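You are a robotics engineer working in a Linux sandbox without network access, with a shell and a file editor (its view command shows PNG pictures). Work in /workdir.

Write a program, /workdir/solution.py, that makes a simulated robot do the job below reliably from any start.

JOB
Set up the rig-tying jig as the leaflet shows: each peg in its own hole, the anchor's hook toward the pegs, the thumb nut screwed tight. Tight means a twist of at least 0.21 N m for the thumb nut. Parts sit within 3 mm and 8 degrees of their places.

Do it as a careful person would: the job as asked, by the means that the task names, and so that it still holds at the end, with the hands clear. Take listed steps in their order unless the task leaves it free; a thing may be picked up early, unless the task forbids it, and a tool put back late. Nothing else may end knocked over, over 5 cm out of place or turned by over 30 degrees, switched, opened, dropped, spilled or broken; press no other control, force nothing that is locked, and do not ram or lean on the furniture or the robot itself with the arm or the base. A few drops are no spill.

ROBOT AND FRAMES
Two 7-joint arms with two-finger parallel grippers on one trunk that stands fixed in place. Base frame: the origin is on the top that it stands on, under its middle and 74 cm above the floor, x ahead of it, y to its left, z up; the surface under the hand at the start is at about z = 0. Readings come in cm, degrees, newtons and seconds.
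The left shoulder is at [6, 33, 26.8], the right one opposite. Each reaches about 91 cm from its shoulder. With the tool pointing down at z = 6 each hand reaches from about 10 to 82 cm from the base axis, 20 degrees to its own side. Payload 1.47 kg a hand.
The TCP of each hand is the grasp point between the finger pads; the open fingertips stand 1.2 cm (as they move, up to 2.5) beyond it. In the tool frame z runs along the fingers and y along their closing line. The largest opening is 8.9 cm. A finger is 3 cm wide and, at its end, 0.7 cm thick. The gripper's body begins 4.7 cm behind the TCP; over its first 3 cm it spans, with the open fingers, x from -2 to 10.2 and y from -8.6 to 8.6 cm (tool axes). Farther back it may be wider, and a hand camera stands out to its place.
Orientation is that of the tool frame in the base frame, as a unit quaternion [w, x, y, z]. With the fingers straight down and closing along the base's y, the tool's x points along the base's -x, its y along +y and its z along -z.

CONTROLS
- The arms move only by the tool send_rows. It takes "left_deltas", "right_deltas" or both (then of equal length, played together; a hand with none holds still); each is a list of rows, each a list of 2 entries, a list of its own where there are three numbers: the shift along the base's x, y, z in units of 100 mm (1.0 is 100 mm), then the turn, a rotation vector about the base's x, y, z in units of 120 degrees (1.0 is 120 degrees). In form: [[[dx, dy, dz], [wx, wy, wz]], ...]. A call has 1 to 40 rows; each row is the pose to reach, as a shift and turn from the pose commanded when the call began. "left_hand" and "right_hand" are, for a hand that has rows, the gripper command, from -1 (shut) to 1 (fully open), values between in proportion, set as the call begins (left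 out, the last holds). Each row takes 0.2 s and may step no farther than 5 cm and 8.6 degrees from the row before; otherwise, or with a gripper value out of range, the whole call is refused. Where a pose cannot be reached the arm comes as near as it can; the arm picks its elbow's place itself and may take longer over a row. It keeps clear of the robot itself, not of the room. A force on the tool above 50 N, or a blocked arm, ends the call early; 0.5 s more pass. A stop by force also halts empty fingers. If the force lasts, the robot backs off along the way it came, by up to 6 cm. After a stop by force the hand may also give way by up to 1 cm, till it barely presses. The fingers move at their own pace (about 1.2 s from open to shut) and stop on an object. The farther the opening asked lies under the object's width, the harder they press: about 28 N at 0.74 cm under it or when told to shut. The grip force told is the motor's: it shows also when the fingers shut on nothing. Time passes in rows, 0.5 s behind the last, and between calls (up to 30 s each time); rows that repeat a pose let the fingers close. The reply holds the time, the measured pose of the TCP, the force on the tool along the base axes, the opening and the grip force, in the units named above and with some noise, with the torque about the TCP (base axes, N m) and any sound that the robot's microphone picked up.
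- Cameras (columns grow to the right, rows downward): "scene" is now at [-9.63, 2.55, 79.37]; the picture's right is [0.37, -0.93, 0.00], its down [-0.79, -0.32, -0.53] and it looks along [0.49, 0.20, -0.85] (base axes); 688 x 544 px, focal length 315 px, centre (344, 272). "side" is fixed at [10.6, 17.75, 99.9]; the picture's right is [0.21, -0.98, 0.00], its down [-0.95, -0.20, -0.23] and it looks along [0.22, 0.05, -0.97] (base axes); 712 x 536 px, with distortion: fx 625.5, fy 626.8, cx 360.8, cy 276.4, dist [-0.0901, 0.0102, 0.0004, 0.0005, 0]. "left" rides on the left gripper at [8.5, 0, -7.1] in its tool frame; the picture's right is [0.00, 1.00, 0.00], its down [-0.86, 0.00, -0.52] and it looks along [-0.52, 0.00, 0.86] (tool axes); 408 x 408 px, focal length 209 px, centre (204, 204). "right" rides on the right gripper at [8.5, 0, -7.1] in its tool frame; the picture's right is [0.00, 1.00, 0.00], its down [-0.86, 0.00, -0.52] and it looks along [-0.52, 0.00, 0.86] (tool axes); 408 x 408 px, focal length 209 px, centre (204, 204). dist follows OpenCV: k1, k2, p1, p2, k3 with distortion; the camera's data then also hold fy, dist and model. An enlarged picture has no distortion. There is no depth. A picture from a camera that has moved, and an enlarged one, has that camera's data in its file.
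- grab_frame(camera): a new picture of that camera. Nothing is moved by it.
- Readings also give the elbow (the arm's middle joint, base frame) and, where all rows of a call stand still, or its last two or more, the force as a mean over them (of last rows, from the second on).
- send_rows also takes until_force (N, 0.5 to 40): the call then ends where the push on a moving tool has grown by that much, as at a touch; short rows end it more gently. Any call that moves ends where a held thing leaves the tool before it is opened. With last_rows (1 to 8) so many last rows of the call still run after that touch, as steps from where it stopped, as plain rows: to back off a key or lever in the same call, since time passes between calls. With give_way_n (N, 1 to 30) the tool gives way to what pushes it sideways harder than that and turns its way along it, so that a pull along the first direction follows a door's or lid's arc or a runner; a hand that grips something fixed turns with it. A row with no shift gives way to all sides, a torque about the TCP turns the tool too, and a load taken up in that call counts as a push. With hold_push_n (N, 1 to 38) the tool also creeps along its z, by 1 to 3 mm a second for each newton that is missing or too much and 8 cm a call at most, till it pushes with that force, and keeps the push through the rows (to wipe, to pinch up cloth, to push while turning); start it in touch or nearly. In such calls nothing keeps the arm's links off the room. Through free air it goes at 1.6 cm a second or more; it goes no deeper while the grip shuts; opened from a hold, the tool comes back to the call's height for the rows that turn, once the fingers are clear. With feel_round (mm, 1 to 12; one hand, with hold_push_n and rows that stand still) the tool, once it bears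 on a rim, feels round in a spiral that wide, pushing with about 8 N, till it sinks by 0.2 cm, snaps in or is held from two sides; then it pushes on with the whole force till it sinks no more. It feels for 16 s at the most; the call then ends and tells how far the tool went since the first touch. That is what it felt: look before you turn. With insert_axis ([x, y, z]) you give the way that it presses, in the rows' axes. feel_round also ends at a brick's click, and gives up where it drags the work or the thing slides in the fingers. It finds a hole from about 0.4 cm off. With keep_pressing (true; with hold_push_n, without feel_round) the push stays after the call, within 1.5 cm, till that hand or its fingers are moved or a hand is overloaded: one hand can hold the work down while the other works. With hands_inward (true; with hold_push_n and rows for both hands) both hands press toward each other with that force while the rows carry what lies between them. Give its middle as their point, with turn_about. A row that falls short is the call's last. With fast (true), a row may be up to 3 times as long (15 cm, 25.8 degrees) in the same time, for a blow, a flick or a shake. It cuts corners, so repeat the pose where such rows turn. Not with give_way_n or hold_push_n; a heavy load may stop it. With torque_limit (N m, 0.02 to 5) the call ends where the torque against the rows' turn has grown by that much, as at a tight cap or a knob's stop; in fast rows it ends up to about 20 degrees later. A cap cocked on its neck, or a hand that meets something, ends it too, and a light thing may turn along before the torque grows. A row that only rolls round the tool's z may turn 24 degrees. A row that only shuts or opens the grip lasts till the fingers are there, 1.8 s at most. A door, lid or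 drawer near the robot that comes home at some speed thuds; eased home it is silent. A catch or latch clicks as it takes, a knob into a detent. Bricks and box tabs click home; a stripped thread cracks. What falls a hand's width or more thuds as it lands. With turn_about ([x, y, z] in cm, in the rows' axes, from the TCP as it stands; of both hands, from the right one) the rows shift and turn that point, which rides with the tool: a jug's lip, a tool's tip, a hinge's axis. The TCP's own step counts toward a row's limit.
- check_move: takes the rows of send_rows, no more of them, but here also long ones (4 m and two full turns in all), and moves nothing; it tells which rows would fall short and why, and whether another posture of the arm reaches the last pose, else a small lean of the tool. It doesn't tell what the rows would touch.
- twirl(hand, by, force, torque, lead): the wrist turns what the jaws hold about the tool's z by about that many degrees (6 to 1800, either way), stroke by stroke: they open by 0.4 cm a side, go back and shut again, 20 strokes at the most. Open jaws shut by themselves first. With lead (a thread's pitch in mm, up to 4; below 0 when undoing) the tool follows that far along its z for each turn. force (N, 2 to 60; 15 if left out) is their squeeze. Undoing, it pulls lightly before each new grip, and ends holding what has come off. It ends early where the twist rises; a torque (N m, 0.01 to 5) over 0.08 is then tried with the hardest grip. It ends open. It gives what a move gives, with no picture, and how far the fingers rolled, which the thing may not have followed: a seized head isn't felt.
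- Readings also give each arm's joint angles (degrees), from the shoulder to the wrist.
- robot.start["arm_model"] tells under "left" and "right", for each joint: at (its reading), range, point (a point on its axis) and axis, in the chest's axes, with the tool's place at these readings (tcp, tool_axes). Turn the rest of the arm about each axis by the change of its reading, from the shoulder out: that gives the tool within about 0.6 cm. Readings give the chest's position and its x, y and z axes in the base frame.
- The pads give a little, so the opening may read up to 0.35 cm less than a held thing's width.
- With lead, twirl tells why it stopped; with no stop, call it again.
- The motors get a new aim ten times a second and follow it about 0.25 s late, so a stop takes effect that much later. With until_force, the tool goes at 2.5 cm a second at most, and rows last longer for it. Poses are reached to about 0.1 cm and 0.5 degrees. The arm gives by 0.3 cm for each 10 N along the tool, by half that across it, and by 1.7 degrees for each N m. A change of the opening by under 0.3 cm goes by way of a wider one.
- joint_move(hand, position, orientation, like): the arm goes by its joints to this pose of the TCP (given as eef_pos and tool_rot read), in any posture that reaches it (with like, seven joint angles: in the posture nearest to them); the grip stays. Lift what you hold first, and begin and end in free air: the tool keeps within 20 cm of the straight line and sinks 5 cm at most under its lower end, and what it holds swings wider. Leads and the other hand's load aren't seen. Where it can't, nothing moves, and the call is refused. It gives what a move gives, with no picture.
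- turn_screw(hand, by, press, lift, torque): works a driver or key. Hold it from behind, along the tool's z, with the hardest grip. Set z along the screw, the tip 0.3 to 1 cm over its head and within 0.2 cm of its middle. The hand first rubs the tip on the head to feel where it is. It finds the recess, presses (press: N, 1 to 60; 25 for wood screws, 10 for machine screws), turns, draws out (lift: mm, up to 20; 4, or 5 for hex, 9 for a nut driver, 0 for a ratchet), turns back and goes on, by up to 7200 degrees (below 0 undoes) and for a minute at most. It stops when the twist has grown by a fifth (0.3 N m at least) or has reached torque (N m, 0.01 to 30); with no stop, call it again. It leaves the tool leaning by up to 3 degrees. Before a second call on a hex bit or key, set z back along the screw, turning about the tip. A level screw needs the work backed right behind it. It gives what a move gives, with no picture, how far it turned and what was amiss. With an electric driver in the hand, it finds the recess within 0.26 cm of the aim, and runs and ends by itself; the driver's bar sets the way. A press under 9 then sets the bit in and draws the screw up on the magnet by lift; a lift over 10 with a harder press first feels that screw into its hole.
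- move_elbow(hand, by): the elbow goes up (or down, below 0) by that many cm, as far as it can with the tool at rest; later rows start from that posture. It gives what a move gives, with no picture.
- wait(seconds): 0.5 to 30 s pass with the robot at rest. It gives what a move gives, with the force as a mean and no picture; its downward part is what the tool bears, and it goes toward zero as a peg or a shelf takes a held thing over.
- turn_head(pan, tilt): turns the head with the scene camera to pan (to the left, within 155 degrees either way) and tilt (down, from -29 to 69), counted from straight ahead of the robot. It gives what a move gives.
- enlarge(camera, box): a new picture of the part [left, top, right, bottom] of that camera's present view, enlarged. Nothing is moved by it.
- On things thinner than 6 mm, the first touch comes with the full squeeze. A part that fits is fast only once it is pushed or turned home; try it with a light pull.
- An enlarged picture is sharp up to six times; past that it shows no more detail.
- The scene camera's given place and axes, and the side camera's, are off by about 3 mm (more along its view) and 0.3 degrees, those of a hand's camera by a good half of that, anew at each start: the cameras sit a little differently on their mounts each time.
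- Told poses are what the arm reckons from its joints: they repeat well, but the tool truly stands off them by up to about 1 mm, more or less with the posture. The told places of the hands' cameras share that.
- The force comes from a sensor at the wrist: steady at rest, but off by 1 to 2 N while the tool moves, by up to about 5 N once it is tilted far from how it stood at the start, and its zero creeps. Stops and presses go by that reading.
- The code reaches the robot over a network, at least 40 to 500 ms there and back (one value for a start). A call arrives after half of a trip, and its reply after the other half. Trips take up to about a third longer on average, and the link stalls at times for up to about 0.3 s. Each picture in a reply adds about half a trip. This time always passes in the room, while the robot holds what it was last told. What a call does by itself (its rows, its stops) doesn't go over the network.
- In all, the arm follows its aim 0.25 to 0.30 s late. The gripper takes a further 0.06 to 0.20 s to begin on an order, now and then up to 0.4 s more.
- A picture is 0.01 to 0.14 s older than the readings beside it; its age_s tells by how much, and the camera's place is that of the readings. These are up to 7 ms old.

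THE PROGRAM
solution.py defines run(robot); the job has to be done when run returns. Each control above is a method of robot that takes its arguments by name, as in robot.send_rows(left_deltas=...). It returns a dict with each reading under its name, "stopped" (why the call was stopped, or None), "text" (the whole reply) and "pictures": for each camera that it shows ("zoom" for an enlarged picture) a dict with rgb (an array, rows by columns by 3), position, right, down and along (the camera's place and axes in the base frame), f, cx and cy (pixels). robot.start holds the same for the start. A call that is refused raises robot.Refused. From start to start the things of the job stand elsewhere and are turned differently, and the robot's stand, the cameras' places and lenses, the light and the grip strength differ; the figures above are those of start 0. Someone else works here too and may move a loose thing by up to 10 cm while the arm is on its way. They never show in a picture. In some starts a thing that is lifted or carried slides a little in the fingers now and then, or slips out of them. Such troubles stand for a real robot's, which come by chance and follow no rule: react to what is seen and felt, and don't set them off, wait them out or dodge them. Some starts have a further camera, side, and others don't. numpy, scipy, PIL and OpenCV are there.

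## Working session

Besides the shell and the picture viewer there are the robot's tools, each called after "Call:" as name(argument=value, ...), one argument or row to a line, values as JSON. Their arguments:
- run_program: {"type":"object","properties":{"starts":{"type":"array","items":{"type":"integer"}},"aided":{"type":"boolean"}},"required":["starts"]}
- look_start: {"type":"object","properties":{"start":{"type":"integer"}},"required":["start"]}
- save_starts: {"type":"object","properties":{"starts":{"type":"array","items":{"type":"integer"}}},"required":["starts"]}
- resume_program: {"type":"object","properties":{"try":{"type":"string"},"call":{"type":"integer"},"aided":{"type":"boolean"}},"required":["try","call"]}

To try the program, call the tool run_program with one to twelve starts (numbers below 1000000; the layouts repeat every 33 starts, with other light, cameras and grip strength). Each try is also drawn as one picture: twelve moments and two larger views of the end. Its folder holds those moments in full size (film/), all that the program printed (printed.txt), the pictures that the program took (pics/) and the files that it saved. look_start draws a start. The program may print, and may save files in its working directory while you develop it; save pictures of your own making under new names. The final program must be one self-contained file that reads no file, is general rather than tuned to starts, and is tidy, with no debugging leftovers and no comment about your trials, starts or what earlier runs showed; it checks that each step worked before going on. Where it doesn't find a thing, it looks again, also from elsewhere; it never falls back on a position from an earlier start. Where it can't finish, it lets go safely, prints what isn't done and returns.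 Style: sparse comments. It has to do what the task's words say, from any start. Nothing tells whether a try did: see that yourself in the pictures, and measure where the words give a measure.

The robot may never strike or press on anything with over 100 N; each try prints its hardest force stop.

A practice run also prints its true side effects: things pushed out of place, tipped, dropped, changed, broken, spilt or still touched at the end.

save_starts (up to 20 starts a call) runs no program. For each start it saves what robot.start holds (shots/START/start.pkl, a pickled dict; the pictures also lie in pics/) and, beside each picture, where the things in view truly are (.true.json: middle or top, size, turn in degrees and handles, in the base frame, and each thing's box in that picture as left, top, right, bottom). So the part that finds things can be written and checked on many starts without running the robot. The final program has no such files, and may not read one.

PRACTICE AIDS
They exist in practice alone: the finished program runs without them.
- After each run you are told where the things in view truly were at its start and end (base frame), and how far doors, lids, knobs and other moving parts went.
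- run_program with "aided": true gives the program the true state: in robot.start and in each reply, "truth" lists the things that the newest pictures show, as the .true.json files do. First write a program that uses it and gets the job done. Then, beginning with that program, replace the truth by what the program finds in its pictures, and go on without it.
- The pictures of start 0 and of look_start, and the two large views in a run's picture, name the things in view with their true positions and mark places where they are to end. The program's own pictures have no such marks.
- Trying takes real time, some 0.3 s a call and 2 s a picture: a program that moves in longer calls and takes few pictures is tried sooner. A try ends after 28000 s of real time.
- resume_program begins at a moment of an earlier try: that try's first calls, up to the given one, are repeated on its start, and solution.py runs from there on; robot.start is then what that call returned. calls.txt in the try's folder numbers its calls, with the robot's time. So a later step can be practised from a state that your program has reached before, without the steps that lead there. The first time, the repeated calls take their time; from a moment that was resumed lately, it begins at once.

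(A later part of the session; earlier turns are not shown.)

```bash
cd /workdir && cat src/e_see.py
```

```text
# ---------------------------------------------------------------- pictures

FAINT = 0.025


def ramp(values, low, high):
    return np.clip((values - low) / (high - low), 0, 1)


def blur(image, sigma):
    return cv2.GaussianBlur(image, (0, 0), sigma)


def sample(image, pixels):
    pixels = pixels.astype(np.float32)
    return cv2.remap(image, pixels[..., 0], pixels[..., 1], cv2.INTER_LINEAR, borderMode=cv2.BORDER_REPLICATE)


def paint_map(rgb, paint):
    """How much each pixel looks like this paint, from 0 to 1."""
    hue, rich, bright = cv2.split(cv2.cvtColor(rgb.astype(np.float32) / 255, cv2.COLOR_RGB2HSV))
    if paint == "black":
        return ramp(bright, 0.42, 0.3) * ramp(rich * bright, 0.1, 0.06)
    if paint in ("steel", "white"):
        return ramp(bright, 0.22, 0.32) * ramp(rich, 0.26, 0.17)
    middle, spread, least = {"red": (0, 14, 0.45), "yellow": (51, 11, 0.55), "blue": (222, 22, 0.4),
                             "brass": (47, 16, 0.56), "green": (152, 25, 0.35)}[paint]
    return ramp(np.abs(wrap(hue - middle)), spread + 6, spread - 2) * ramp(rich, least - 0.05, least + 0.08) * ramp(bright, 0.08, 0.16)


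class View:
    """A picture with its camera's pose (x to the right, y down, z ahead)."""

    def __init__(self, rgb, pose, focal, centre, valid=None):
        self.rgb, self.pose, self.focal, self.centre = rgb, pose, focal, np.array(centre, float)
        self.valid = np.ones(rgb.shape[:2], np.uint8) if valid is None else valid
        self.size = np.array(rgb.shape[1::-1])

    @classmethod
    def of(cls, picture, mount=np.eye(4)):
        pose = frame(picture["position"], picture["along"], picture["right"]) @ mount
        return cls(picture["rgb"], pose, picture["f"], (picture["cx"] - 0.5, picture["cy"] - 0.5))

    def remounted(self, mount):
        view = copy.copy(self)
        view.pose = self.pose @ mount
        return view

    @property
    def eye(self):
        return self.pose[:3, 3]

    @property
    def lens(self):
        return np.array([[self.focal, 0, self.centre[0]], [0, self.focal, self.centre[1]], [0, 0, 1]])

    @cached_property
    def slopes(self):
        """The colours' slopes along the rows and the columns, as shares of the brightness around."""
        image = blur(self.rgb.astype(np.float32), 0.7)
        light = blur(image.max(-1), 5)[..., None] + 25
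        return [cv2.Sobel(image, -1, *order) / (8 * light) for order in ((1, 0), (0, 1))]

    def pixels(self, points):
        local = (points - self.eye) @ self.pose[:3, :3]
        return self.centre + self.focal * local[..., :2] / np.maximum(local[..., 2:], 0.01)

    def scale(self, points):
        """Pixels to a cm at these points."""
        return self.focal / np.maximum((points - self.eye) @ self.pose[:3, 2], 0.01)

    def shows(self, pixels):
        at = np.clip(np.round(pixels), 0, self.size - 1).astype(int)
        return (np.abs(at - pixels) < 1).all(-1) & (self.valid[at[..., 1], at[..., 0]] > 0)

    def rays(self, pixels):
        flat = (pixels - self.centre) / self.focal
        return flat @ self.pose[:3, :2].T + self.pose[:3, 2]

    def on_level(self, pixels, z):
        rays = self.rays(pixels)
        return self.eye + rays * ((z - self.eye[2]) / np.minimum(rays[..., 2], -1e-3))[..., None]

    def around(self, point, reach, scale):
        """The view straight at a point, at so many pixels to a cm."""
        half = int(reach * scale)
        pose = frame(self.eye, point - self.eye, self.pose[:3, 0])
        near = View(np.zeros((2 * half + 1,) * 2), pose, scale * np.linalg.norm(point - self.eye), (half, half))
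        warp = near.lens @ pose[:3, :3].T @ self.pose[:3, :3] @ inverse(self.lens)
        shrink = self.scale(point) / scale
        low, high = (np.clip(self.pixels(point) + side * (2 * half * shrink + 9), 0, self.size).astype(int) for side in (-1, 1))
        if (high - low).min() < 2:
            raise Trouble("that place is out of the picture")
        part = np.s_[low[1]:high[1], low[0]:high[0]]
        warp = warp @ [[1, 0, low[0]], [0, 1, low[1]], [0, 0, 1]]
        rgb = blur(self.rgb[part], 0.4 * shrink) if shrink > 1.3 else self.rgb[part]
        near.rgb = cv2.warpPerspective(rgb, warp, tuple(near.size), borderMode=cv2.BORDER_REPLICATE)
        near.valid = cv2.warpPerspective(self.valid[part], warp, tuple(near.size), flags=cv2.INTER_NEAREST)
        return near

    def standing_out(self, paint, scale):
        """Where a paint shows more than it does in the surroundings."""
        shown = paint_map(self.rgb, paint) * self.valid
        small = cv2.resize(shown, None, fx=2 / scale, fy=2 / scale, interpolation=cv2.INTER_AREA)
        return shown - cv2.resize(blur(small, 6), tuple(self.size)) * (paint != "green")

    def edges_near(self, pixels, normals, reach):
        """For each pixel, how far along its normal the likeliest edge lies, and how clear that is."""
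        steps = np.arange(-np.ceil(reach) - 0.5, np.ceil(reach) + 1, 0.5)
        along_x, along_y = (sample(slope, pixels[:, None] + steps[:, None] * normals[:, None]) for slope in self.slopes)
        nx, ny = normals.T[..., None, None]
        across = np.linalg.norm(along_x * nx + along_y * ny, axis=-1)
        strength = np.maximum(across - np.linalg.norm(along_x * ny - along_y * nx, axis=-1), 0)[:, 1:-1]
        before, at, after = across[:, :-2], across[:, 1:-1], across[:, 2:]
        clear = (at >= before) * (at > after) * strength ** 2 / (strength ** 2 + FAINT ** 2 / 3)
        offsets = steps[1:-1] + 0.25 * np.clip((after - before) / np.maximum(2 * at - before - after, 1e-9), -1, 1)
        best = np.arange(len(pixels)), (clear * (1 + np.minimum(3 * strength, 0.6)) * np.exp(-(offsets / reach) ** 2)).argmax(1)
        return offsets[best], clear[best]


# ---------------------------------------------------------------- fitting shapes to pictures

def solve(residuals, size):
    """One Gauss-Newton step."""
    now = residuals(np.zeros(size))
    slopes = np.column_stack([(residuals(1e-5 * step) - now) / 1e-5 for step in np.eye(size)])
    return -np.linalg.lstsq(slopes, now, rcond=None)[0]


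def match(view, shape, pose, reach, cover=()):
    """Pairs a shape's visible edge points with the picture's edges within reach (cm)."""
    points, pixels, normals, length = shape.outline(pose, view, cover)
    shown = length > 0.02
    if shown.sum() < 8:
        raise Trouble("too little is in view")
    points, pixels, normals, length = points[shown], pixels[shown], normals[shown], length[shown]
    scale = view.scale(carry(pose, points))
    reach = max(reach * np.median(scale), 1.2)
    offsets, clear = view.edges_near(pixels, normals, reach)
    trust = clear / (1 + (2 * offsets / reach) ** 2) ** 2
    weight = np.sqrt(trust * length / max(length.sum() / 14, 1)) / (0.025 * scale + 0.3)
    on_edge = clear * np.exp(-(offsets / (0.05 * scale + 0.6)) ** 2)
    return SimpleNamespace(points=points, normals=normals, found=pixels + offsets[:, None] * normals, weight=weight,
                           share=on_edge @ length / length.sum(), length=length.sum())


def misses(view, pose, pairs):
    return np.sum((view.pixels(carry(pose, pairs.points)) - pairs.found) * pairs.normals, -1) * pairs.weight


def fit(view, shape, pose, belief, cover=(), reaches=(0.3, 0.22, 0.15, 0.1, 0.08)):
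    """Draws a shape onto the picture's edges; belief(pose) gives further residuals."""
    for reach in reaches:
        pairs, about = match(view, shape, pose, reach, cover), pose[:3, 3]

        def residuals(step):
            trial = nudge(pose, step, about)
            return np.append(misses(view, trial, pairs), belief(trial))

        pose = nudge(pose, solve(residuals, 6), about)
    return pose


def staying(pose, point, axes, spread):
    """The belief that a pose is near this one: spread holds cm along the axes, then degrees about them."""
    def belief(trial):
        return np.append((carry(trial, point) - carry(pose, point)) @ axes, turn_between(pose, trial) @ axes) / spread
    return belief


def slide_over(view, kind, poses, point, reach, cover=()):
    """Slides the part, in each of the poses, over the picture; gives the best score and the pixel of its middle for each."""
    scale = 8
    slack = int(reach * scale)
    spread = np.linalg.norm(np.cross(carry(poses, kind.middle) - point, unit(point - view.eye)), axis=-1).max()
    near = view.around(point, kind.radius * 1.15 + spread + reach + 0.3, scale)
    gx, gy = near.slopes
    power = np.sum(gx * gx + gy * gy, -1) + FAINT ** 2
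    maps = [np.sum(gx * gx - gy * gy, -1) / power * near.valid, np.sum(2 * gx * gy, -1) / power * near.valid]
    _, pixels, normals, length = kind.outline(poses, near, cover)
    terms = [(pixels, length * (normals[..., 0] ** 2 - normals[..., 1] ** 2)), (pixels, length * 2 * normals.prod(-1))]
    for paint in kind.faces:
        maps.append(near.standing_out(paint, scale) - 0.4)
        terms.append(kind.patches(paint, poses, near, cover))
    side, width = 2 * slack + 1, near.size[0] - 2 * slack
    scores = -0.3 * length.sum(-1, keepdims=True)
    for image, (pixels, weights) in zip(maps, terms):
        which, spot = np.nonzero(weights)
        at = np.clip(np.round(pixels[which, spot]).astype(int) - slack, 0, width - 1)
        cells, cell = np.unique(at @ [1, width], return_inverse=True)
        stencils = csr_matrix((weights[which, spot].astype(np.float32), (which, cell)), (len(poses), len(cells)))
        windows = sliding_window_view(image.astype(np.float32), (side, side))[np.divmod(cells, width)]
        scores = scores + stencils @ windows.reshape(len(cells), side ** 2)
    steps = np.column_stack(np.divmod(scores.argmax(1), side)[::-1]) - slack
    return scores.max(1), view.pixels(near.eye + near.rays(near.pixels(carry(poses, kind.middle)) + steps))


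def judge(near, kind, pose, cover=()):
    """How well a part in this pose explains the picture: a score, and the shares of its edges and paint that show."""
    pairs = match(near, kind, pose, 0.1, cover)
    scale = near.scale(carry(pose, kind.middle))
    shown = total = 0.0
    for paint in kind.faces:
        pixels, area = kind.patches(paint, pose, near, cover)
        shown, total = shown + sample(near.standing_out(paint, scale), pixels[None])[0] @ area, total + area.sum()
    return SimpleNamespace(kind=kind, pose=pose, score=(pairs.share - 0.3) * pairs.length + shown - 0.4 * total,
                           edges=pairs.share, paint=shown / max(total, 0.1))


def close_up(view, kind, point):
    return view.around(point, kind.radius + 2.5, min(view.scale(point), 30))


def likeness(kind, a, b):
    """The angle between poses, leaving out the turns that the part doesn't show."""
    if kind.round:
        angle = angle_between(a[..., :3, 2], b[:3, 2])
        return np.minimum(angle, 180 - angle) if kind.reversible else angle
    traces = [np.sum(a[..., :3, :3] * (b @ twin)[:3, :3], (-1, -2)) for twin in kind.twins]
    return np.degrees(np.arccos(np.clip((np.max(traces, 0) - 1) / 2, -1, 1)))


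def best_few(kind, poses, scores, count, apart):
    chosen, scores = [], scores.copy()
    while len(chosen) < count and scores.max() > -np.inf:
        chosen.append(scores.argmax())
        scores[likeness(kind, poses, poses[chosen[-1]]) < apart] = -np.inf
    return chosen


def rested(view, kind, turns, pixels, level):
    """The part in these attitudes, lying on a level with its middle seen at these pixels."""
    poses = turns.copy()
    poses[:, :3, 3] = -poses[:, :3, :3] @ kind.middle
    poses[:, :3, 3] += view.on_level(pixels, level - kind.lowest(poses))
    return poses


def identify(view, bench, kind, pixel, reach=1.5, cover=()):
    """The likeliest way for a part of this kind to lie near a pixel."""
    ground = view.on_level(pixel, kind.height / 2 + bench.height(view.on_level(pixel, 2.0)))
    ring = ground + np.vstack([turn(Z, np.arange(0, 360, 30))[:, :3, 0] * r for r in (0, 1.5, kind.radius + 0.7)])
    levels = np.unique(bench.height(ring))
    yaws = turn(Z, np.arange(0, 360, 10))
    turns = np.vstack([yaws[:1 if kind.round and abs(rest[2, 2]) > 0.9 else None] @ rest for rest in kind.rests])
    level = bench.height(ground)
    scores, pixels = slide_over(view, kind, rested(view, kind, turns, pixel, level), ground, reach, cover)
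    few = best_few(kind, turns, scores, 4, 25)
    trials = [(turns[i], pixels[i], z, 0.4) for i in few for z in levels]
    leans = np.array([turn(axis, angle) for axis in yaws[::3, :3, 0] for angle in (12, 25)])
    leaning = np.vstack([leans @ turns[i] for i in few[:3]])
    poses = rested(view, kind, leaning, np.repeat(pixels[few[:3]], len(leans), 0), levels[0])
    scores, pixels = slide_over(view, kind, poses, carry(poses[0], kind.middle), 0.6, cover)
    trials += [(leaning[i], pixels[i], z, 8.0) for i in best_few(kind, leaning, scores, 2, 25) for z in levels[:2]]
    near, supports, found = close_up(view, kind, carry(poses[0], kind.middle)), bench.supports(), []
    for attitude, pixel, level, freedom in trials:
        pose = rested(view, kind, attitude[None], pixel, level)[0]
        if bench.height(carry(pose, kind.middle)) > level + 0.1 and freedom < 1:
            continue
        still = staying(pose, kind.middle, np.eye(3), [2, 2, 9, freedom, freedom, 30])
        try:
            pose = fit(near, kind, pose, lambda trial: np.append(still(trial), (kind.lowest(trial) - level) / 0.03), cover)
            found.append(judge(near, kind, pose, cover))
        except Trouble:
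            continue
        rim, middle = carry(pose, kind.edge), carry(pose, kind.middle)
        buried = -min(distance(solid, rim).min() for solid in supports)
        afloat = level - bench.height(middle + np.vstack([np.eye(3), -np.eye(3)]) * 0.25).max()
        doubt = max(buried - 0.2, 0) + (afloat > 0.1) * 0.3 + (freedom > 1) * (0.06 if len(levels) > 1 else 0.15)
        found[-1].score -= doubt * abs(found[-1].score)
    if not found:
        raise Trouble("too little is in view")
    return max(found, key=lambda sighting: sighting.score)


def plausible(sighting):
    return sighting.edges > 0.5 and sighting.paint > 0.35 and sighting.score > 3


def in_hand(view, kind, tool, grip, cover):
    """How a part sits in the fingers, given how it sat before."""
    pinch = np.array([0, 0, min(carry(grip, kind.pinches[0][0])[2], 2.2)])
    angles = np.arange(-48.0, 49, 6)
    grips = np.array([shift(0, 0, z) @ turn(Y, angle, pinch) @ grip for angle in angles for z in (0, 1.2)])
    scores, pixels = slide_over(view, kind, tool @ grips, carry(tool @ grip, kind.middle), 1.2, cover)
    scores -= np.repeat(np.abs(angles), 2) / 60 + np.tile([0, 0.5], len(angles))
    near, found = close_up(view, kind, carry(tool @ grip, kind.middle)), []
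    starts = [(tool @ grip, 0.08)]
    for i in np.argsort(-scores)[:3]:
        middle, ray = carry(tool @ grips[i], kind.middle), unit(view.rays(pixels[i]))
        starts.append((shift(*(view.eye + ray * (ray @ (middle - view.eye)) - middle)) @ tool @ grips[i], 0.5))
    for pose, slip in starts:
        anchor = carry(inverse(grip), pinch)
        before = staying(tool @ grip, anchor, tool[:3, :3], [slip, 0.08, slip, 0.8, 3 + 40 * slip, 0.8])
        pose = fit(near, kind, pose, before, cover)
        found.append(judge(near, kind, pose, cover))
        found[-1].score -= slip * 0.15 * abs(found[-1].score) + 0.05 * np.sum(before(pose) ** 2)
    return max(found, key=lambda sighting: sighting.score)


def glimpse_jig(view):
    """The jig's rough pose: a white plate on a green board, in the picture laid flat."""
    cell, low = 0.5, np.array([-10.0, -75])
    grid = np.stack(np.meshgrid(np.arange(180), np.arange(300)), -1) * cell + low
    pixels = view.pixels(np.dstack([grid, np.full(grid.shape[:2], PLATE_TOP)]))
    rgb = sample(view.rgb, pixels) * view.shows(pixels)[..., None]
    white, green = paint_map(rgb, "white"), paint_map(rgb, "green")
    patch = np.stack(np.meshgrid(*[np.arange(-84, 85) * cell] * 2, [0.0]), -1)[:, :, 0]
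    best = (-np.inf, None)
    for yaw in range(0, 360, 3):
        local = patch @ turn(Z, yaw)[:3, :3]
        plate, board, rack = (distance(solid, local + Z * solid.pose[2, 3]) < 0 for solid in (PLATE, BOARD, RACK))
        mat = board & ~plate & ~rack
        score = (cv2.filter2D(white - green, -1, plate / plate.sum(), borderType=cv2.BORDER_CONSTANT)
                 + cv2.filter2D(green, -1, mat / mat.sum(), borderType=cv2.BORDER_CONSTANT))
        if score.max() > best[0]:
            best = score.max(), shift(*grid.reshape(-1, 2)[score.argmax()]) @ turn(Z, yaw)
    if best[0] < 1.0:
        raise Trouble("the jig was not found")
    return best[1]


def fit_jig(view, jig, reach, yaws=(0,), cover=(), spread=(3, 3, 0.5, 0.4, 0.4, 5)):
    """The jig's pose as this view has it, and the share of its edges that were found."""
    poses = jig @ turn(Z, np.array(yaws, float))
    scores, pixels = slide_over(view, JIG, poses, carry(jig, JIG.middle), reach, cover)
    pose = shift(*(view.on_level(pixels[scores.argmax()], JIG.middle[2]) - carry(jig, JIG.middle))) @ poses[scores.argmax()]
    pose = fit(view, JIG, pose, staying(jig, JIG.middle, np.eye(3), spread), cover)
    return pose, match(view, JIG, pose, 0.1, cover).share


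def calibrate(views, covers, jig, camera_spread, jig_spread):
    """How a camera sits on its mount and where the jig is, from views of the jig."""
    mount, seen = np.eye(4), [fit_jig(view, jig, 1.5, np.arange(-2, 2.1, 0.5), cover) for view, cover in zip(views, covers)]
    if min(share for _, share in seen) < 0.4:
        raise Trouble("the jig does not show clearly")
    pairs = [match(view, JIG, pose, 0.12, cover) for view, cover, (pose, _) in zip(views, covers, seen)]
    beliefs = staying(mount, 0 * Z, np.eye(3), camera_spread), staying(jig, JIG.middle, np.eye(3), jig_spread)
    for _ in range(3):
        def residuals(step):
            trial_mount, trial_jig = nudge(mount, step[:6], 0 * Z), nudge(jig, step[6:], jig[:3, 3])
            return np.concatenate([misses(view.remounted(trial_mount), trial_jig, pair) for view, pair in zip(views, pairs)]
                                  + [beliefs[0](trial_mount), beliefs[1](trial_jig)])

        step = solve(residuals, 12)
        mount, jig = nudge(mount, step[:6], 0 * Z), nudge(jig, step[6:], jig[:3, 3])
        pairs = [match(view.remounted(mount), JIG, jig, 0.12, cover) for view, cover in zip(views, covers)]
    return mount, jig


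def read_plan(view):
    """Which colour of peg the leaflet's drawing from above shows in which hole; None if it isn't in view."""
    grey = blur(view.rgb.mean(-1).astype(np.float32), 1.0)
    corners = np.float32([[-1, 1], [1, 1], [1, -1], [-1, -1]] * PLATE.half[:2])
    ring = turn(Z, np.arange(0, 360, 30))[:, :2, 0]
    maps = {paint: paint_map(view.rgb, paint) for paint in (*PEGS, "green")}
    for limit in range(60, 250, 6):
        mask = cv2.morphologyEx((grey < limit).astype(np.uint8), cv2.MORPH_OPEN, np.ones((7, 7)))
        for contour in cv2.findContours(mask, cv2.RETR_LIST, cv2.CHAIN_APPROX_SIMPLE)[0]:
            quad = cv2.approxPolyDP(contour, 0.02 * cv2.arcLength(contour, True), True)[:, 0].astype(np.float32)
            if len(quad) != 4 or cv2.contourArea(quad) < 2500:
                continue
            quad = quad if cv2.contourArea(quad, oriented=True) > 0 else quad[::-1]
            for first in range(4):
                warp = cv2.getPerspectiveTransform(corners, np.roll(quad, first, 0))

                def mean(image, places, radius):
                    pixels = cv2.perspectiveTransform(np.array(places)[:, None] + radius * ring, warp)
                    return sample(image, pixels).mean(1)

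                plan = {hole: colour for colour in PEGS for hole, share in zip(HOLES, mean(maps[colour], HOLES, 0.25)) if share > 0.5}
                dark = mean(grey, HOLES, 0.15) < 0.8 * mean(grey, HOLES, 1.2)
                if plan and all(hole in plan or dot for hole, dot in zip(HOLES, dark)) and mean(maps["green"], [(SPINDLE_X, 0)], 1.9) > 0.3:
                    return plan
    return None


def seeds(view, bench, paint, scale=6):
    """Pixels where a paint stands out, the clearest first."""
    shrink = min(scale / np.median(view.scale(view.on_level(view.size * [[0.5, 0.5]], 2.0))), 1)
    cue = cv2.resize(view.standing_out(paint, scale / shrink), None, fx=shrink, fy=shrink, interpolation=cv2.INTER_AREA)
    cue = blur(cue, 0.45 * scale)
    peaks = (cue == cv2.dilate(cue, np.ones((2 * scale + 1,) * 2))) & (cue > {"brass": 0.07, "black": 0.45}.get(paint, 0.3))
    pixels = (np.argwhere(peaks)[np.argsort(-cue[peaks]), ::-1] + 0.5) / shrink - 0.5
    return pixels[bench.within(view.on_level(pixels, 2.0))]
```

```bash
cd /workdir && cat src/f_plan.py src/g_eyes.py
```

```text
# ---------------------------------------------------------------- planning grips

STEEPEST, PLAY = 66.0, 1.6


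def tilt_of(poses):
    return angle_between(poses[..., :3, 2], -Z)


def load_of(kind, grip):
    return np.append(carry(grip, kind.middle), kind.radius)[None]


def grips(kind):
    """Ways to hold a part: its pose in the tool frame, the width held and a cost."""
    found = []
    pitches = (0, 180) if kind.flat else (0, 15, -15, 30, -30, 45, -45, 60, -60, 75, -75, 90, -90, 120, -120, 150, -150, 180)
    for (point, axis, width), pitch in itertools.product(kind.pinches, pitches):
        pinch = turn(Y, pitch) @ inverse(frame(point, -Z, np.cross(axis, -Z)))
        for aside, depth in itertools.product((0, 0.5, -0.5, 1.0, -1.0), (1.5, 1.2, 0.8, 0.5, 0.35, 0.15)):
            if depth <= kind.depth and (depth > 0.3 or kind.flat) and not (aside and pitch % 180 == 0):
                inset = min(depth, 1.6 - abs(aside), kind.depth)
                cost = 2.5 * (1 - inset / kind.depth) + 0.3 * abs(aside) + 2.0 * (point[0] != 0)
                found.append((shift(aside, 0, finger_tip(width) - depth) @ pinch, width, cost))
    return found


class Planner:
    """Chooses the hand, the grip and the way a part is set down."""

    def __init__(self, rig, bench):
        self.rig, self.bench = rig, bench
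        self.shunned = []

    def hand_costs(self, part, tools, width, sunk=0.0):
        """Cost of having the hand at these poses round the part; infinite where it would touch something."""
        tilt = tilt_of(tools)
        usable = (tilt < STEEPEST) & (np.abs(tools[:, 2, 1]) < 0.5)
        cost = np.where(usable, tilt / 25, np.inf)
        shut, wide = hand_points(width), hand_points(width + PLAY)
        if not usable.any():
            return cost
        group = carry_balls(shift(z=sunk) @ tools[usable], np.vstack([shut[:31], shut[38:69], wide]))
        under = solid_gap(group, self.bench.supports(), 0.5)
        beside = solid_gap(group, self.bench.things(part), 1.5)
        cost[usable] += np.where((under > 0.06) & (beside > 0.1), 1.5 * (1.5 - beside) ** 2 + 2 * np.maximum(0.25 - under, 0), np.inf)
        return cost

    def reach(self, hand, tool, load, near):
        """The posture above a tool pose from which the hand can go straight down to it."""
        if any(h == hand and np.linalg.norm(p[:3, 3] - tool[:3, 3]) < 2 and np.linalg.norm(turn_between(p, tool)) < 20
               for h, p in self.shunned):
            return None
        above = self.rig.hover(hand, tool, load)
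        high = self.rig.posture(hand, above, near)
        low = high and self.rig.posture(hand, tool, high.joints, spread=40)
        return low and SimpleNamespace(tool=tool, above=above, joints=high.joints, cost=(high.cost + low.cost) / 2)

    def placing(self, hand, part, grip, width, targets, near, costs=0.0):
        """The best of the targets for a part that is held so."""
        kind = part.kind
        tools = targets @ inverse(grip)
        cost = self.hand_costs(part, tools, width, sunk=0.6 * kind.flat) + costs
        best = None
        for i in np.argsort(cost)[:30]:
            if cost[i] >= (best.cost if best else np.inf):
                break
            way = self.reach(hand, tools[i], load_of(kind, grip), near)
            if way and (not best or way.cost + cost[i] < best.cost):
                best = SimpleNamespace(**{**vars(way), "cost": way.cost + cost[i], "target": targets[i]})
        return best

    def picking(self, part, targets, costs=0.0, steepest=STEEPEST):
        """The best way to take a part so that it can be brought to one of the targets."""
        kind, options = part.kind, []
        poses = part.pose @ kind.twins
        for number, (grip, width, cost) in enumerate(grips(kind)):
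            tools, tilts = poses @ inverse(grip), tilt_of(targets @ inverse(grip))
            tools = tools[(np.abs(tools[:, 2, 1]) < 0.5) & (tilt_of(tools) < STEEPEST)]
            if tilts.min() < steepest and len(tools):
                least = (tilts / 25 + costs)[tilts < steepest].min()
                own = self.hand_costs(part, tools, width, sunk=0.15 * kind.flat) + cost + 4 * np.abs(tools[:, 2, 1])
                for hand, (tool, price) in itertools.product(HANDS, zip(tools, own)):
                    options.append((price + least + 1.0 * self.rig.is_parked(hand), least, hand, number, grip, width, tool))
        best, places, tried = None, {}, 0
        for price, counted, hand, number, grip, width, tool in sorted(options, key=lambda option: option[0]):
            if price >= (best.cost if best else np.inf) or (best and tried > 60):
                break
            if places.get((hand, number), True) is None:
                continue
            tried += 1
            near = EASY if self.rig.is_parked(hand) else self.rig.joints(hand)
            way = self.reach(hand, tool, load_of(kind, grip), near)
            if not way:
                continue
            if (hand, number) not in places:
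                places[hand, number] = self.placing(hand, part, grip, width, targets, way.joints, costs)
            place = places[hand, number]
            cost = price - counted + way.cost + (place.cost if place else np.inf)
            if cost < (best.cost if best else np.inf):
                best = SimpleNamespace(**{**vars(way), "cost": cost}, hand=hand, grip=grip, width=width, place=place)
        return best

    def free_spots(self, part):
        """Open places on the mat that both hands reach."""
        grid = np.array(list(itertools.product(np.arange(-30.0, 31, 1.5), np.arange(-7.0, 18, 1.5), [MAT_TOP + 0.9])))
        spots = carry(self.bench.jig, grid)
        solids = self.bench.supports()[2:] + self.bench.things(part)
        room = np.min([distance(solid, spots) for solid in solids], 0)
        far = np.max([np.linalg.norm(spots - arm.shoulder, axis=1) for arm in self.rig.arms.values()], 0)
        merit = np.minimum(room, 7) - 0.3 * np.maximum(far - 66, 0) - 0.01 * far
        chosen = []
        while len(chosen) < 3 and (room > part.kind.radius + 0.5).any():
            chosen.append(spots[np.where(room > part.kind.radius + 0.5, merit, -np.inf).argmax()])
            room[np.linalg.norm(spots - chosen[-1], axis=1) < 8] = 0
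        return chosen

    def stopovers(self, part):
        """Poses in which a part may be set down to be taken anew, and their costs."""
        kind, targets, costs = part.kind, [], []
        yaws = turn(Z, np.arange(0, 360, 15))
        standing = part.pose[2, 2] > 0.8
        for rest in [rest for rest in kind.rests if rest is not OVER]:
            turns = yaws @ rest
            if rest is UPRIGHT:
                cost = np.full(len(turns), 0.0 if standing or kind not in PEGS.values() else 4.0)
            else:
                turns = np.vstack([turns, turns @ turn(Z, 180)]) if kind.round or kind is GUIDE else turns
                cost = 2 * np.maximum(turns[:, :3, 2] @ self.bench.jig[:3, 1], 0) + (0 if kind in PEGS.values() else 8 + 2 * (rest is not ON_BACK))
            for spot in self.free_spots(part):
                poses = turns.copy()
                poses[:, :3, 3] = spot - poses[:, :3, :3] @ kind.middle
                poses[:, 2, 3] += MAT_TOP - kind.lowest(poses)
                targets.append(poses)
                costs.append(cost)
        if not targets:
            raise Trouble("there is no free place on the mat")
        return np.vstack(targets), np.concatenate(costs)


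# ---------------------------------------------------------------- looking

def blocked(points, eye, group, margin):
    """Which points have one of the balls between them and the eye."""
    way = (eye - points)[:, None]
    offset = group[:, :3] - points[:, None]
    share = np.clip(np.sum(offset * way, -1) / np.sum(way * way, -1), 0, 1)
    miss = np.linalg.norm(offset - share[..., None] * way, axis=-1) - group[:, 3]
    return ((miss < margin) & (np.linalg.norm(group[:, :3] - eye, axis=1) > 14)).any(1)


def where(part):
    return carry(part.pose, part.kind.middle)


class Eyes:
    """Takes pictures and keeps the bench up to date with them."""

    def __init__(self, rig, bench):
        self.rig, self.bench = rig, bench
        self.full = {camera: View.of(rig.now["pictures"][camera]) for camera in ("scene", *HANDS)}
        self.lens = {hand: inverse(rig.pose(hand)) @ self.full[hand].pose for hand in HANDS}
        self.mounts = {camera: np.eye(4) for camera in self.full}
        self.phantoms = []

    def camera(self, hand, tool):
        view = copy.copy(self.full[hand])
        view.pose = tool @ self.lens[hand]
        return view

    def zoom(self, camera, corner, size):
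        corner = np.clip(corner, 0, self.full[camera].size - size)
        reply = self.rig.call("enlarge", camera=camera, box=[int(edge) for edge in (*corner, *(corner + size))])
        return View.of(reply["pictures"]["zoom"], self.mounts[camera])

    def look(self, hand, point, reach):
        """An enlarged picture from the hand of what lies within reach of a point."""
        view = self.camera(hand, self.rig.pose(hand))
        half = int(np.clip(1.1 * reach * view.scale(point), view.size.min() / 12, view.size.min() / 2))
        return self.zoom(hand, view.pixels(point).astype(int) - half, 2 * half)

    def mosaic(self, points, times=5):
        """Enlarged pictures from the head of the region round these points, joined into one."""
        full = self.full["scene"]
        pixels = full.pixels(points)
        low, high = np.maximum(pixels.min(0), 0).astype(int), np.minimum(pixels.max(0), full.size).astype(int)
        size, tile = tuple((high - low) * times), full.size // times
        whole = View(np.zeros((*size[::-1], 3), np.uint8), full.pose @ self.mounts["scene"], full.focal * times,
                     (full.centre + 0.5 - low) * times - 0.5, np.zeros(size[::-1], np.uint8))
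        hull = cv2.convexHull(pixels.astype(np.float32))
        for corner in itertools.product(*map(range, low, high, tile - 2)):
            if cv2.intersectConvexConvex(hull, np.float32(corner + tile * [[0, 0], [1, 0], [1, 1], [0, 1]]))[0] > 60:
                piece = self.zoom("scene", np.array(corner) - 1, tile)
                warp = whole.lens @ inverse(piece.lens)
                there = cv2.warpPerspective(piece.valid, warp, size, flags=cv2.INTER_NEAREST) > 0
                whole.rgb[there] = cv2.warpPerspective(piece.rgb, warp, size, borderMode=cv2.BORDER_REPLICATE)[there]
                whole.valid[there] = 1
        return whole

    def region(self, xs, ys, zs):
        return carry(self.bench.jig, list(itertools.product(xs, ys, zs)))

    def fingers(self, hand):
        opening = self.rig.opening(hand)
        solids = [box((3.3, 1.5, 6), (0, side * (opening / 2 + 0.78), finger_tip(opening) - 2.97)) for side in (1, -1)]
        return moved(solids + [box((5.8, 12, 4), (0, 0, -6.6))], self.rig.pose(hand))

    def find_jig(self):
        for pan, tilt in ((0, 60), (35, 55), (-35, 55), (0, 45)):
            self.rig.call("turn_head", pan=pan, tilt=tilt)
            self.rig.call("wait", seconds=0.5)
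            self.full["scene"] = View.of(self.rig.call("grab_frame", camera="scene")["pictures"]["scene"])
            try:
                self.bench.jig = glimpse_jig(self.full["scene"])
                view = self.mosaic(self.region((-21, 21), (-9, 9), (2, 5)), 3)
                seen = [fit_jig(view, self.bench.jig @ turn(Z, yaw), 2.5, np.arange(-4, 4.1, 0.5)) for yaw in (0, 180)]
            except Trouble:
                continue
            pose, share = max(seen, key=lambda fitted: fitted[1])
            if share > 0.55:
                self.bench.jig = frame(pose[:3, 3] * [1, 1, 0], Z, pose[:3, 0])
                return view
        raise Trouble("the jig was not found")

    def calibrate_hand(self, hand):
        """Looks at the jig from three sides, turning only the wrist."""
        rig, ways = self.rig, []
        for x, yaw in itertools.product((-6, 0, 6), range(0, 360, 15)):
            tool = self.bench.jig @ shift(x, 0, 14) @ turn(Z, yaw) @ DOWN
            way = rig.posture(hand, tool, EASY * [1, 1, 1, 1, 1, 1, 0] - [0, 0, 0, 0, 0, 0, 120])
            if way and way.joints[6] < -100:
                ways.append((way.cost + abs(x) / 30, tool, way.joints))
        if not ways:
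            raise Trouble(f"the {hand} hand does not reach over the jig")
        _, tool, joints = min(ways, key=lambda way: way[0])
        sense = np.sign(rig.arms[hand].axis[6] @ rig.arms[hand].tool[:3, 2])
        views, covers = [], []
        for roll in (0, 120, 240):
            rig.go(hand, tool @ turn(Z, sense * roll), joints + [0, 0, 0, 0, 0, 0, roll])
            rig.set_opening(hand, FULL_OPENING)
            views.append(self.look(hand, tool[:3, 3] - 11 * Z, 9))
            covers.append(self.fingers(hand))
        self.mounts[hand], jig = calibrate(views, covers, self.bench.jig, [0.2] * 6, [1, 1, 0.02, 0.1, 0.1, 2])
        self.bench.jig = frame(jig[:3, 3] * [1, 1, 0], Z, jig[:3, 0])

    def calibrate_head(self, view):
        self.mounts["scene"], _ = calibrate([view], [()], self.bench.jig, [0.35] * 6, [0.02] * 3 + [0.05] * 3)

    def viewpoint(self, point, cells, distance_to=28.0):
        """The hand and pose from which most of the cells round a point are seen."""
        rig, options = self.rig, []
        for hand, yaw, lean in itertools.product(HANDS, range(0, 360, 30), (20, 0, -15)):
            tool = turn(Z, yaw) @ DOWN @ turn(Y, lean)
            lens = tool @ self.lens[hand]
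            tool[:3, 3] = point - distance_to * unit(lens[:3, :3] @ [0, -0.28, 1]) - lens[:3, 3]
            tool = rig.hover(hand, tool)
            way = rig.posture(hand, tool, EASY if rig.is_parked(hand) else rig.joints(hand))
            if way and solid_gap(carry_balls(tool, HAND_BALLS), self.bench.room()) > 1.5:
                view = self.camera(hand, tool)
                body = np.vstack([MAST, rig.parked[other_hand(hand)], *rig.arms[hand].body(way.joints)[:7]])
                seen = (np.abs(view.pixels(cells) / view.size - [0.5, 0.35]) < 0.24).all(1) & ~blocked(cells, view.eye, body, 1.0)
                merit = np.log(seen.sum() + 0.1) - 0.15 * way.cost - 0.3 * rig.is_parked(hand)
                options.append(SimpleNamespace(merit=merit, hand=hand, tool=tool, joints=way.joints, seen=seen))
        return max(options, key=lambda option: option.merit, default=None)

    def view_from(self, viewpoint):
        self.rig.go(viewpoint.hand, viewpoint.tool, viewpoint.joints)
        self.rig.set_opening(viewpoint.hand, FULL_OPENING)
        size = self.full[viewpoint.hand].size
        return self.zoom(viewpoint.hand, (size * [0.2, 0.05]).astype(int), (size * 0.6).astype(int))

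    def read_leaflet(self):
        plan = read_plan(self.mosaic(self.region((-2, 25), (22, 30), (0, 12))))
        plan = plan or read_plan(self.mosaic(self.region((-35, 35), (20, 42), (0, 28))))
        for point in self.region((14, 0, -14), [26], [5]):
            viewpoint = not plan and self.viewpoint(point, point[None], 26)
            plan = read_plan(self.view_from(viewpoint)) if viewpoint else plan
        if not plan:
            raise Trouble("the leaflet could not be read")
        return plan

    def spot(self, view, cover=()):
        """Adds the loose parts that a view shows to those known, as many of each kind as are needed."""
        bench, body = self.bench, self.rig.body()
        found, cues = list(bench.loose), {}
        wanted = {seat.kind: None for seat in bench.seats if not seat.filled}
        for kind in wanted:
            for paint in [paint for paint in kind.faces if paint not in ("green", "white")]:
                cues[paint] = seeds(view, bench, paint) if paint not in cues else cues[paint]
                points = view.on_level(cues[paint], 2.0)
                for pixel in cues[paint][~blocked(points, view.eye, body, -0.7)][:14]:
                    sure = [part for part in found if part.edges > 0.7 and part.paint > 0.6 and part.kind is kind]
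                    if any(np.linalg.norm(view.pixels(where(part)) - pixel) < part.kind.radius * view.scale(where(part)) for part in sure):
                        continue
                    try:
                        found.append(identify(view, bench, kind, pixel, 2.2, cover))
                    except Trouble:
                        continue
        bench.loose = []
        for part in sorted(filter(plausible, found), key=lambda part: -part.score):
            doubted = sum(kind is part.kind and np.linalg.norm(point - where(part)) < 2 for kind, point in self.phantoms)
            if bench.missing(part.kind) > 0 and doubted < 2 and not any(overlap(part, other) for other in bench.loose + bench.fitted()):
                bench.loose.append(part)

    def search(self, kinds):
        """Looks over the table from the head, then with a hand wherever needed, till no part of these kinds is missing."""
        rig, bench = self.rig, self.bench
        for hand in HANDS:
            rig.park(hand)
        view = self.mosaic(self.region((-50, 50), (-27, 22), (0, 4)))
        cells = self.region(np.arange(-48, 49, 3), np.arange(-27, 21, 3), [1.5])
        cells = cells[np.linalg.norm(cells[:, None] - rig.body()[:, :3], axis=-1).min(1) > 8]
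        unseen = blocked(cells, view.eye, rig.body(), 1.5) | ~view.shows(view.pixels(cells))
        bench.loose = [part for part in bench.loose if blocked(where(part)[None], view.eye, rig.body(), 1.5)[0]]
        self.spot(view)
        likely = np.exp(-np.maximum(distance(moved([BOARD], bench.jig)[0], cells) - 4, 0) / 3)
        for unseen in (unseen & (likely > 0.05), likely > 0.01):
            while unseen.any() and any(bench.missing(kind) > 0 for kind in kinds):
                crowd = np.exp(-np.sum((cells[:, None] - cells) ** 2, -1) / 120) @ (unseen * likely)
                point = cells[(crowd * unseen).argmax()]
                viewpoint = self.viewpoint(point, cells[unseen])
                if viewpoint:
                    unseen[unseen] = ~viewpoint.seen
                    self.spot(self.view_from(viewpoint), self.fingers(viewpoint.hand))
                unseen &= np.linalg.norm(cells - point, axis=1) > 4

    def refresh(self, hand, part):
        """Looks closely at a loose part; where it has gone, looks round for it."""
        kind, before = part.kind, where(part)
        view, cover = self.look(hand, before, kind.radius + 2), self.fingers(hand)
        seen = identify(view, self.bench, kind, view.pixels(before), 1.5, cover)
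        if plausible(seen):
            vars(part).update(vars(seen), pose=kind.nearest(seen.pose, part.pose))
            return
        self.bench.forget(part)
        self.phantoms.append((kind, before))
        self.spot(self.look(hand, before, 13), cover)
        raise Trouble(f"the {kind.name} is not where it was")

    def jig_here(self, view, cover):
        """The jig's pose as the hand's camera has it in this posture."""
        jig = self.bench.jig
        cover = cover + [solid for part in self.bench.fitted() for solid in moved(part.kind.solids, part.pose)]
        point = carry(inverse(jig), view.on_level(view.centre, PLATE_TOP))
        pose = fit(view, JIG, jig, staying(jig, point, np.eye(3), [0.15, 0.15, 0.08, 0.05, 0.05, 0.2]), cover)
        return pose if match(view, JIG, pose, 0.1, cover).share > 0.5 else jig

    def check_seat(self, view, seat, cover):
        """Sees whether a seat's part sits in it; the sighting tells how high it stands above its place."""
        kind = seat.kind
        pose = self.jig_here(view, cover + moved(kind.solids, self.bench.jig @ seat.pose)) @ seat.pose
        cover = cover + moved([PLATE], pose @ inverse(seat.pose))
        near, found = close_up(view, kind, carry(pose, kind.middle)), []
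        for lift in np.arange(0, seat.entry - seat.pose[2, 3] + 0.3, 0.45):
            upright = staying(shift(z=lift) @ pose, 0 * Z, np.eye(3), [0.05, 0.05, 0.5, 1, 1, 3])
            found.append(judge(near, kind, fit(near, kind, shift(z=lift) @ pose, upright, cover), cover))
        seen = max(found, key=lambda sighting: sighting.score)
        seen.lift = seen.pose[2, 3] - pose[2, 3]
        seen.home = plausible(seen) and seen.lift < 0.28 and likeness(kind, seen.pose, pose) < 7
        return seen


def overlap(part, other):
    return min(distance(solid, carry(part.pose, part.kind.edge[::3] * 0.7 + part.kind.middle * 0.3)).min()
               for solid in moved(other.kind.solids, other.pose)) < 0
```

View /workdir/start0/pics/000_side.png

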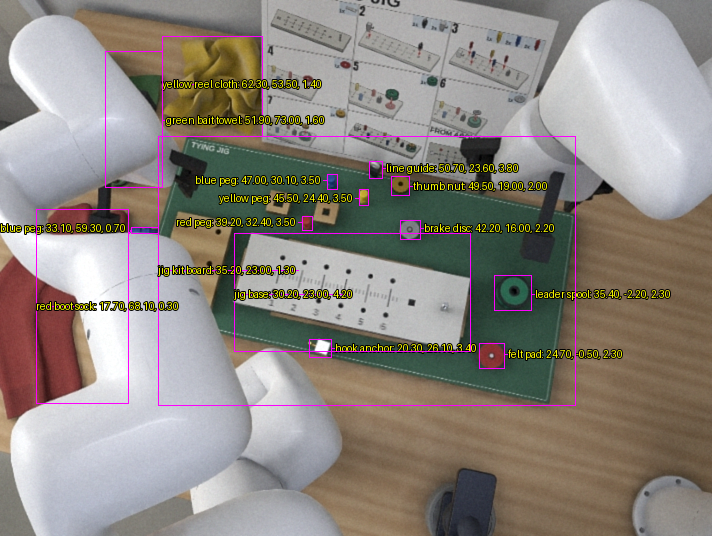

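```bash
cd /workdir && cat vt.py ds.py t_spot.py build.py fl.sh; ls; ls runs
```

```text
import os; os.environ['OPENBLAS_NUM_THREADS']='1'
import time,glob
exec(''.join(open(f).read() for f in sorted(glob.glob('/workdir/src/*.py'))))
import ds
np.set_printoptions(precision=2,suppress=True,linewidth=170)
NAMES={'hook anchor':ANCHOR,'line guide':GUIDE,'felt pad':FELT,'brake disc':DISC,'leader spool':SPOOL,'thumb nut':NUT,'red peg':PEGS['red'],'blue peg':PEGS['blue'],'yellow peg':PEGS['yellow']}
def centre(kind,pose): return carry(pose,kind.middle+[0.65*(kind is ANCHOR),0,0])
def draw(view,shape,pose,cover=(),point=None,reach=None,px=240):
    if reach is None: reach=shape.radius+.8; point=carry(pose,shape.middle)
    v=view.around(point,reach,px/2/reach); im=(255*(v.rgb/255.)**.75).astype('u1')
    _,p,n,l=shape.outline(pose,v,cover)
    for q in p[l>0.02]: cv2.circle(im,(int(q[0]*8),int(q[1]*8)),5,(0,255,255),-1,cv2.LINE_AA,3)
    return im
def mosaic(d):
    T=[o['pic'] for o in d['shots'] if o['tag']=='tile']; base=View.of([o['pic'] for o in d['shots'] if o['tag']=='scene'][-1]); z=5
    big=View(np.zeros((544*z,688*z,3),'u1'),base.pose,base.focal*z,(base.centre+.5)*z-.5,np.zeros((544*z,688*z),'u1'))
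    for p in T:
        v=View.of(p); W=big.lens@big.pose[:3,:3].T@v.pose[:3,:3]@inverse(v.lens)
        m=cv2.warpPerspective(v.valid,W,tuple(big.size),flags=0); big.rgb[m>0]=cv2.warpPerspective(v.rgb,W,tuple(big.size),borderMode=1)[m>0]; big.valid|=m
    x,y,w,h=cv2.boundingRect(big.valid)
    return View(big.rgb[y:y+h,x:x+w].copy(),big.pose,big.focal,big.centre-[x,y],big.valid[y:y+h,x:x+w].copy())
def fingers(tool,w):
    tip=finger_tip(w); return moved([box((3.4,1.6,6),(0,s*(w/2+.75),tip-2.95)) for s in(1,-1)],tool)
def cal(d):
    C=[o for o in d['shots'] if o['tag']=='cal']
    return calibrate([View.of(o['pic']) for o in C],[fingers(o['tool'],8.9) for o in C],d['jig'],[.2]*3+[.2]*3,LEVEL)
import pickle,cv2,numpy as np,glob
def load(s):
    d=pickle.load(open(glob.glob(f'/workdir/runs/01[01]_start{s}/data.pkl')[0],'rb'))
    for o in d['shots']: o['pic']={**o['cam'],'rgb':cv2.imdecode(o['png'],1)}
    d['truth']=list({(t['name'],tuple(t['centre'])):t for o in d['shots'] for t in o['truth'] if 'size' in t}.values())
    return d
def mont(ims,n,sz,out,labels=None):
    cs=[]
    hh=max(int(im.shape[0]*sz/max(im.shape[:2])) for im in ims)
    for i,im in enumerate(ims):
        if im.ndim==2: im=np.dstack([im]*3)
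        h,w=im.shape[:2]; s=sz/max(h,w); im=cv2.resize(im,(int(w*s),int(h*s)),interpolation=cv2.INTER_AREA if s<1 else cv2.INTER_CUBIC)
        c=np.zeros((hh,sz,3),np.uint8); c[:im.shape[0],:im.shape[1]]=im[:,:,::-1]
        if labels: cv2.putText(c,str(labels[i]),(3,13),0,.42,(255,0,255),1)
        cs.append(c)
    while len(cs)%n: cs.append(cs[0]*0)
    cv2.imwrite(out,np.vstack([np.hstack(cs[i:i+n]) for i in range(0,len(cs),n)]))
from vt import *
import sys,pickle
ims=[];L=[]
pegs={HOLES[0]:'red',HOLES[3]:'yellow',HOLES[5]:'red',HOLES[7]:'blue',HOLES[10]:'blue'}
_id=identify; ALL=[]
def identify(*a):
    r=_id(*a); ALL.append(r); return r
for s in map(int,sys.argv[1:]):
    d=ds.load(s); bench=Bench(); mount,bench.jig=cal(d); bench.seats=seats(pegs)
    class R: start=pickle.load(open(f'shots/{s}/start.pkl','rb'))
    rig=Rig(R,bench); eyes=Eyes(rig,bench)
    for h in HANDS: rig.now[h+'_joint angles']=PARKED
    m=mosaic(d); m=m.remounted(calibrate([m],[()],bench.jig,[.35]*6,[.02]*3+[.05]*3)[0])
    ALL.clear(); t0=time.time(); eyes.spot(m); print('start',s,'%.1fs'%(time.time()-t0),len(ALL))
    for t in d['truth']:
        if t['name'] not in NAMES: continue
        k=NAMES[t['name']]; c=[p for p in bench.loose if p.kind is k and np.linalg.norm(centre(k,p.pose)-t['centre'])<2.5]
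        if not c: print('   MISSED',t['name'],t['centre'],'blocked',blocked(np.array([t['centre']]),m.eye,rig.body(),1.5)); continue
        r=c[0]; r.ok=1; e=centre(k,r.pose)-t['centre']; tilt=angle_between(r.pose[:3,2],Z); ey=wrap(heading(r.pose[:3,0])-t['yaw'],360/len(k.twins)) if not k.round and t['tilt']<3 else 0
        if np.abs(e).max()>.45 or abs(tilt-t['tilt'])>8 or abs(ey)>6 or r.edges<.62 or r.paint<.5:
            print('  ',t['name'],e,'tilt %.0f/%d yaw %.1f score %.1f edges %.2f paint %.2f'%(tilt,t['tilt'],ey,r.score,r.edges,r.paint)); ims.append(draw(m,k,r.pose,px=160)); L.append(f"{s} {r.edges:.2f} {r.paint:.2f}")
    for r in ALL:
        if plausible(r) and not any(overlap(r,p) for p in bench.loose if hasattr(p,'ok')):
            print('   FALSE','kept'*any(r is p for p in bench.loose),r.kind.name,where(r),'score %.1f edges %.2f paint %.2f'%(r.score,r.edges,r.paint)); ims.append(draw(m,r.kind,r.pose,px=160)); L.append(f"F{s} {r.edges:.2f} {r.paint:.2f}")
ds.mont(ims,10,160,'v/a.png',L)
import sys,glob
src=''.join(open(f).read() for f in sorted(glob.glob('/workdir/src/*.py')))
for extra in sys.argv[1:]: src+='\n\n'+open(extra).read()
open('/workdir/solution.py','w').write(src)
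#!/bin/bash
sed -e 's/"\(left\|right\) joints allow[^"]*"//' $1 | grep -v "^joint_move.* None\|^grab_frame\|^send_rows.* None \[\]\|^check_move" | cut -c1-${2:-200}
build.py
ds.py
fl.sh
k0.py
m1.py
m2.py
meas.py
mont.py
p_data.py
p_phys.py
pics
probe_lib.py
runs
shots
solution.py
src
start0
summ.py
t_arm.py
t_cal.py
t_dim.py
t_near.py
t_park.py
t_spot.py
tile.py
v
vt.py
002_start0
003_start8
004_start11
005_start11
006_start6
007_start6
008_start11
008_start6
009_start11
009_start6
010_start13
010_start17
010_start19
010_start2
010_start5
010_start9
```

```bash
cd /workdir && sed -i 's/,LEVEL)/,[1,1,.02,.1,.1,2])/' vt.py && (time python t_spot.py 2 5 9 > /tmp/a.txt 2>&1; cp v/a.png v/a1.png; python t_spot.py 13 17 19 >> /tmp/a.txt 2>&1; cat /tmp/a.txt)
```

```text
start 2 11.6s 0
   MISSED red peg [17.5, 49.3, 0.7] blocked [ True]
   MISSED yellow peg [16.9, 38.6, 0.7] blocked [ True]
   MISSED line guide [16.8, 54.7, 0.8] blocked [ True]
start 5 10.5s 0
   red peg [-0.26 -0.19 -0.06] tilt 11/0 yaw 0.0 score 6.4 edges 0.63 paint 0.67
   brake disc [ 0.73 -0.11 -0.9 ] tilt 0/0 yaw 0.0 score 12.7 edges 0.83 paint 0.87
start 9 11.4s 0
   MISSED thumb nut [15.0, -1.9, 0.8] blocked [ True]
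start 13 9.8s 0
   brake disc [ 0.61 -0.05 -0.88] tilt 1/0 yaw 0.0 score 13.3 edges 0.88 paint 0.87
start 17 14.9s 0
   blue peg [ 0.67 -0.07  0.03] tilt 159/0 yaw 0.0 score 5.0 edges 0.53 paint 0.93
start 19 14.2s 0
   yellow peg [ 0.99  0.26 -1.27] tilt 0/0 yaw 0.0 score 12.0 edges 0.79 paint 0.87
   MISSED hook anchor [32.8, 38.6, 1.5] blocked [False]
real	0m38.647s
user	0m40.198s
sys	0m0.355s
```

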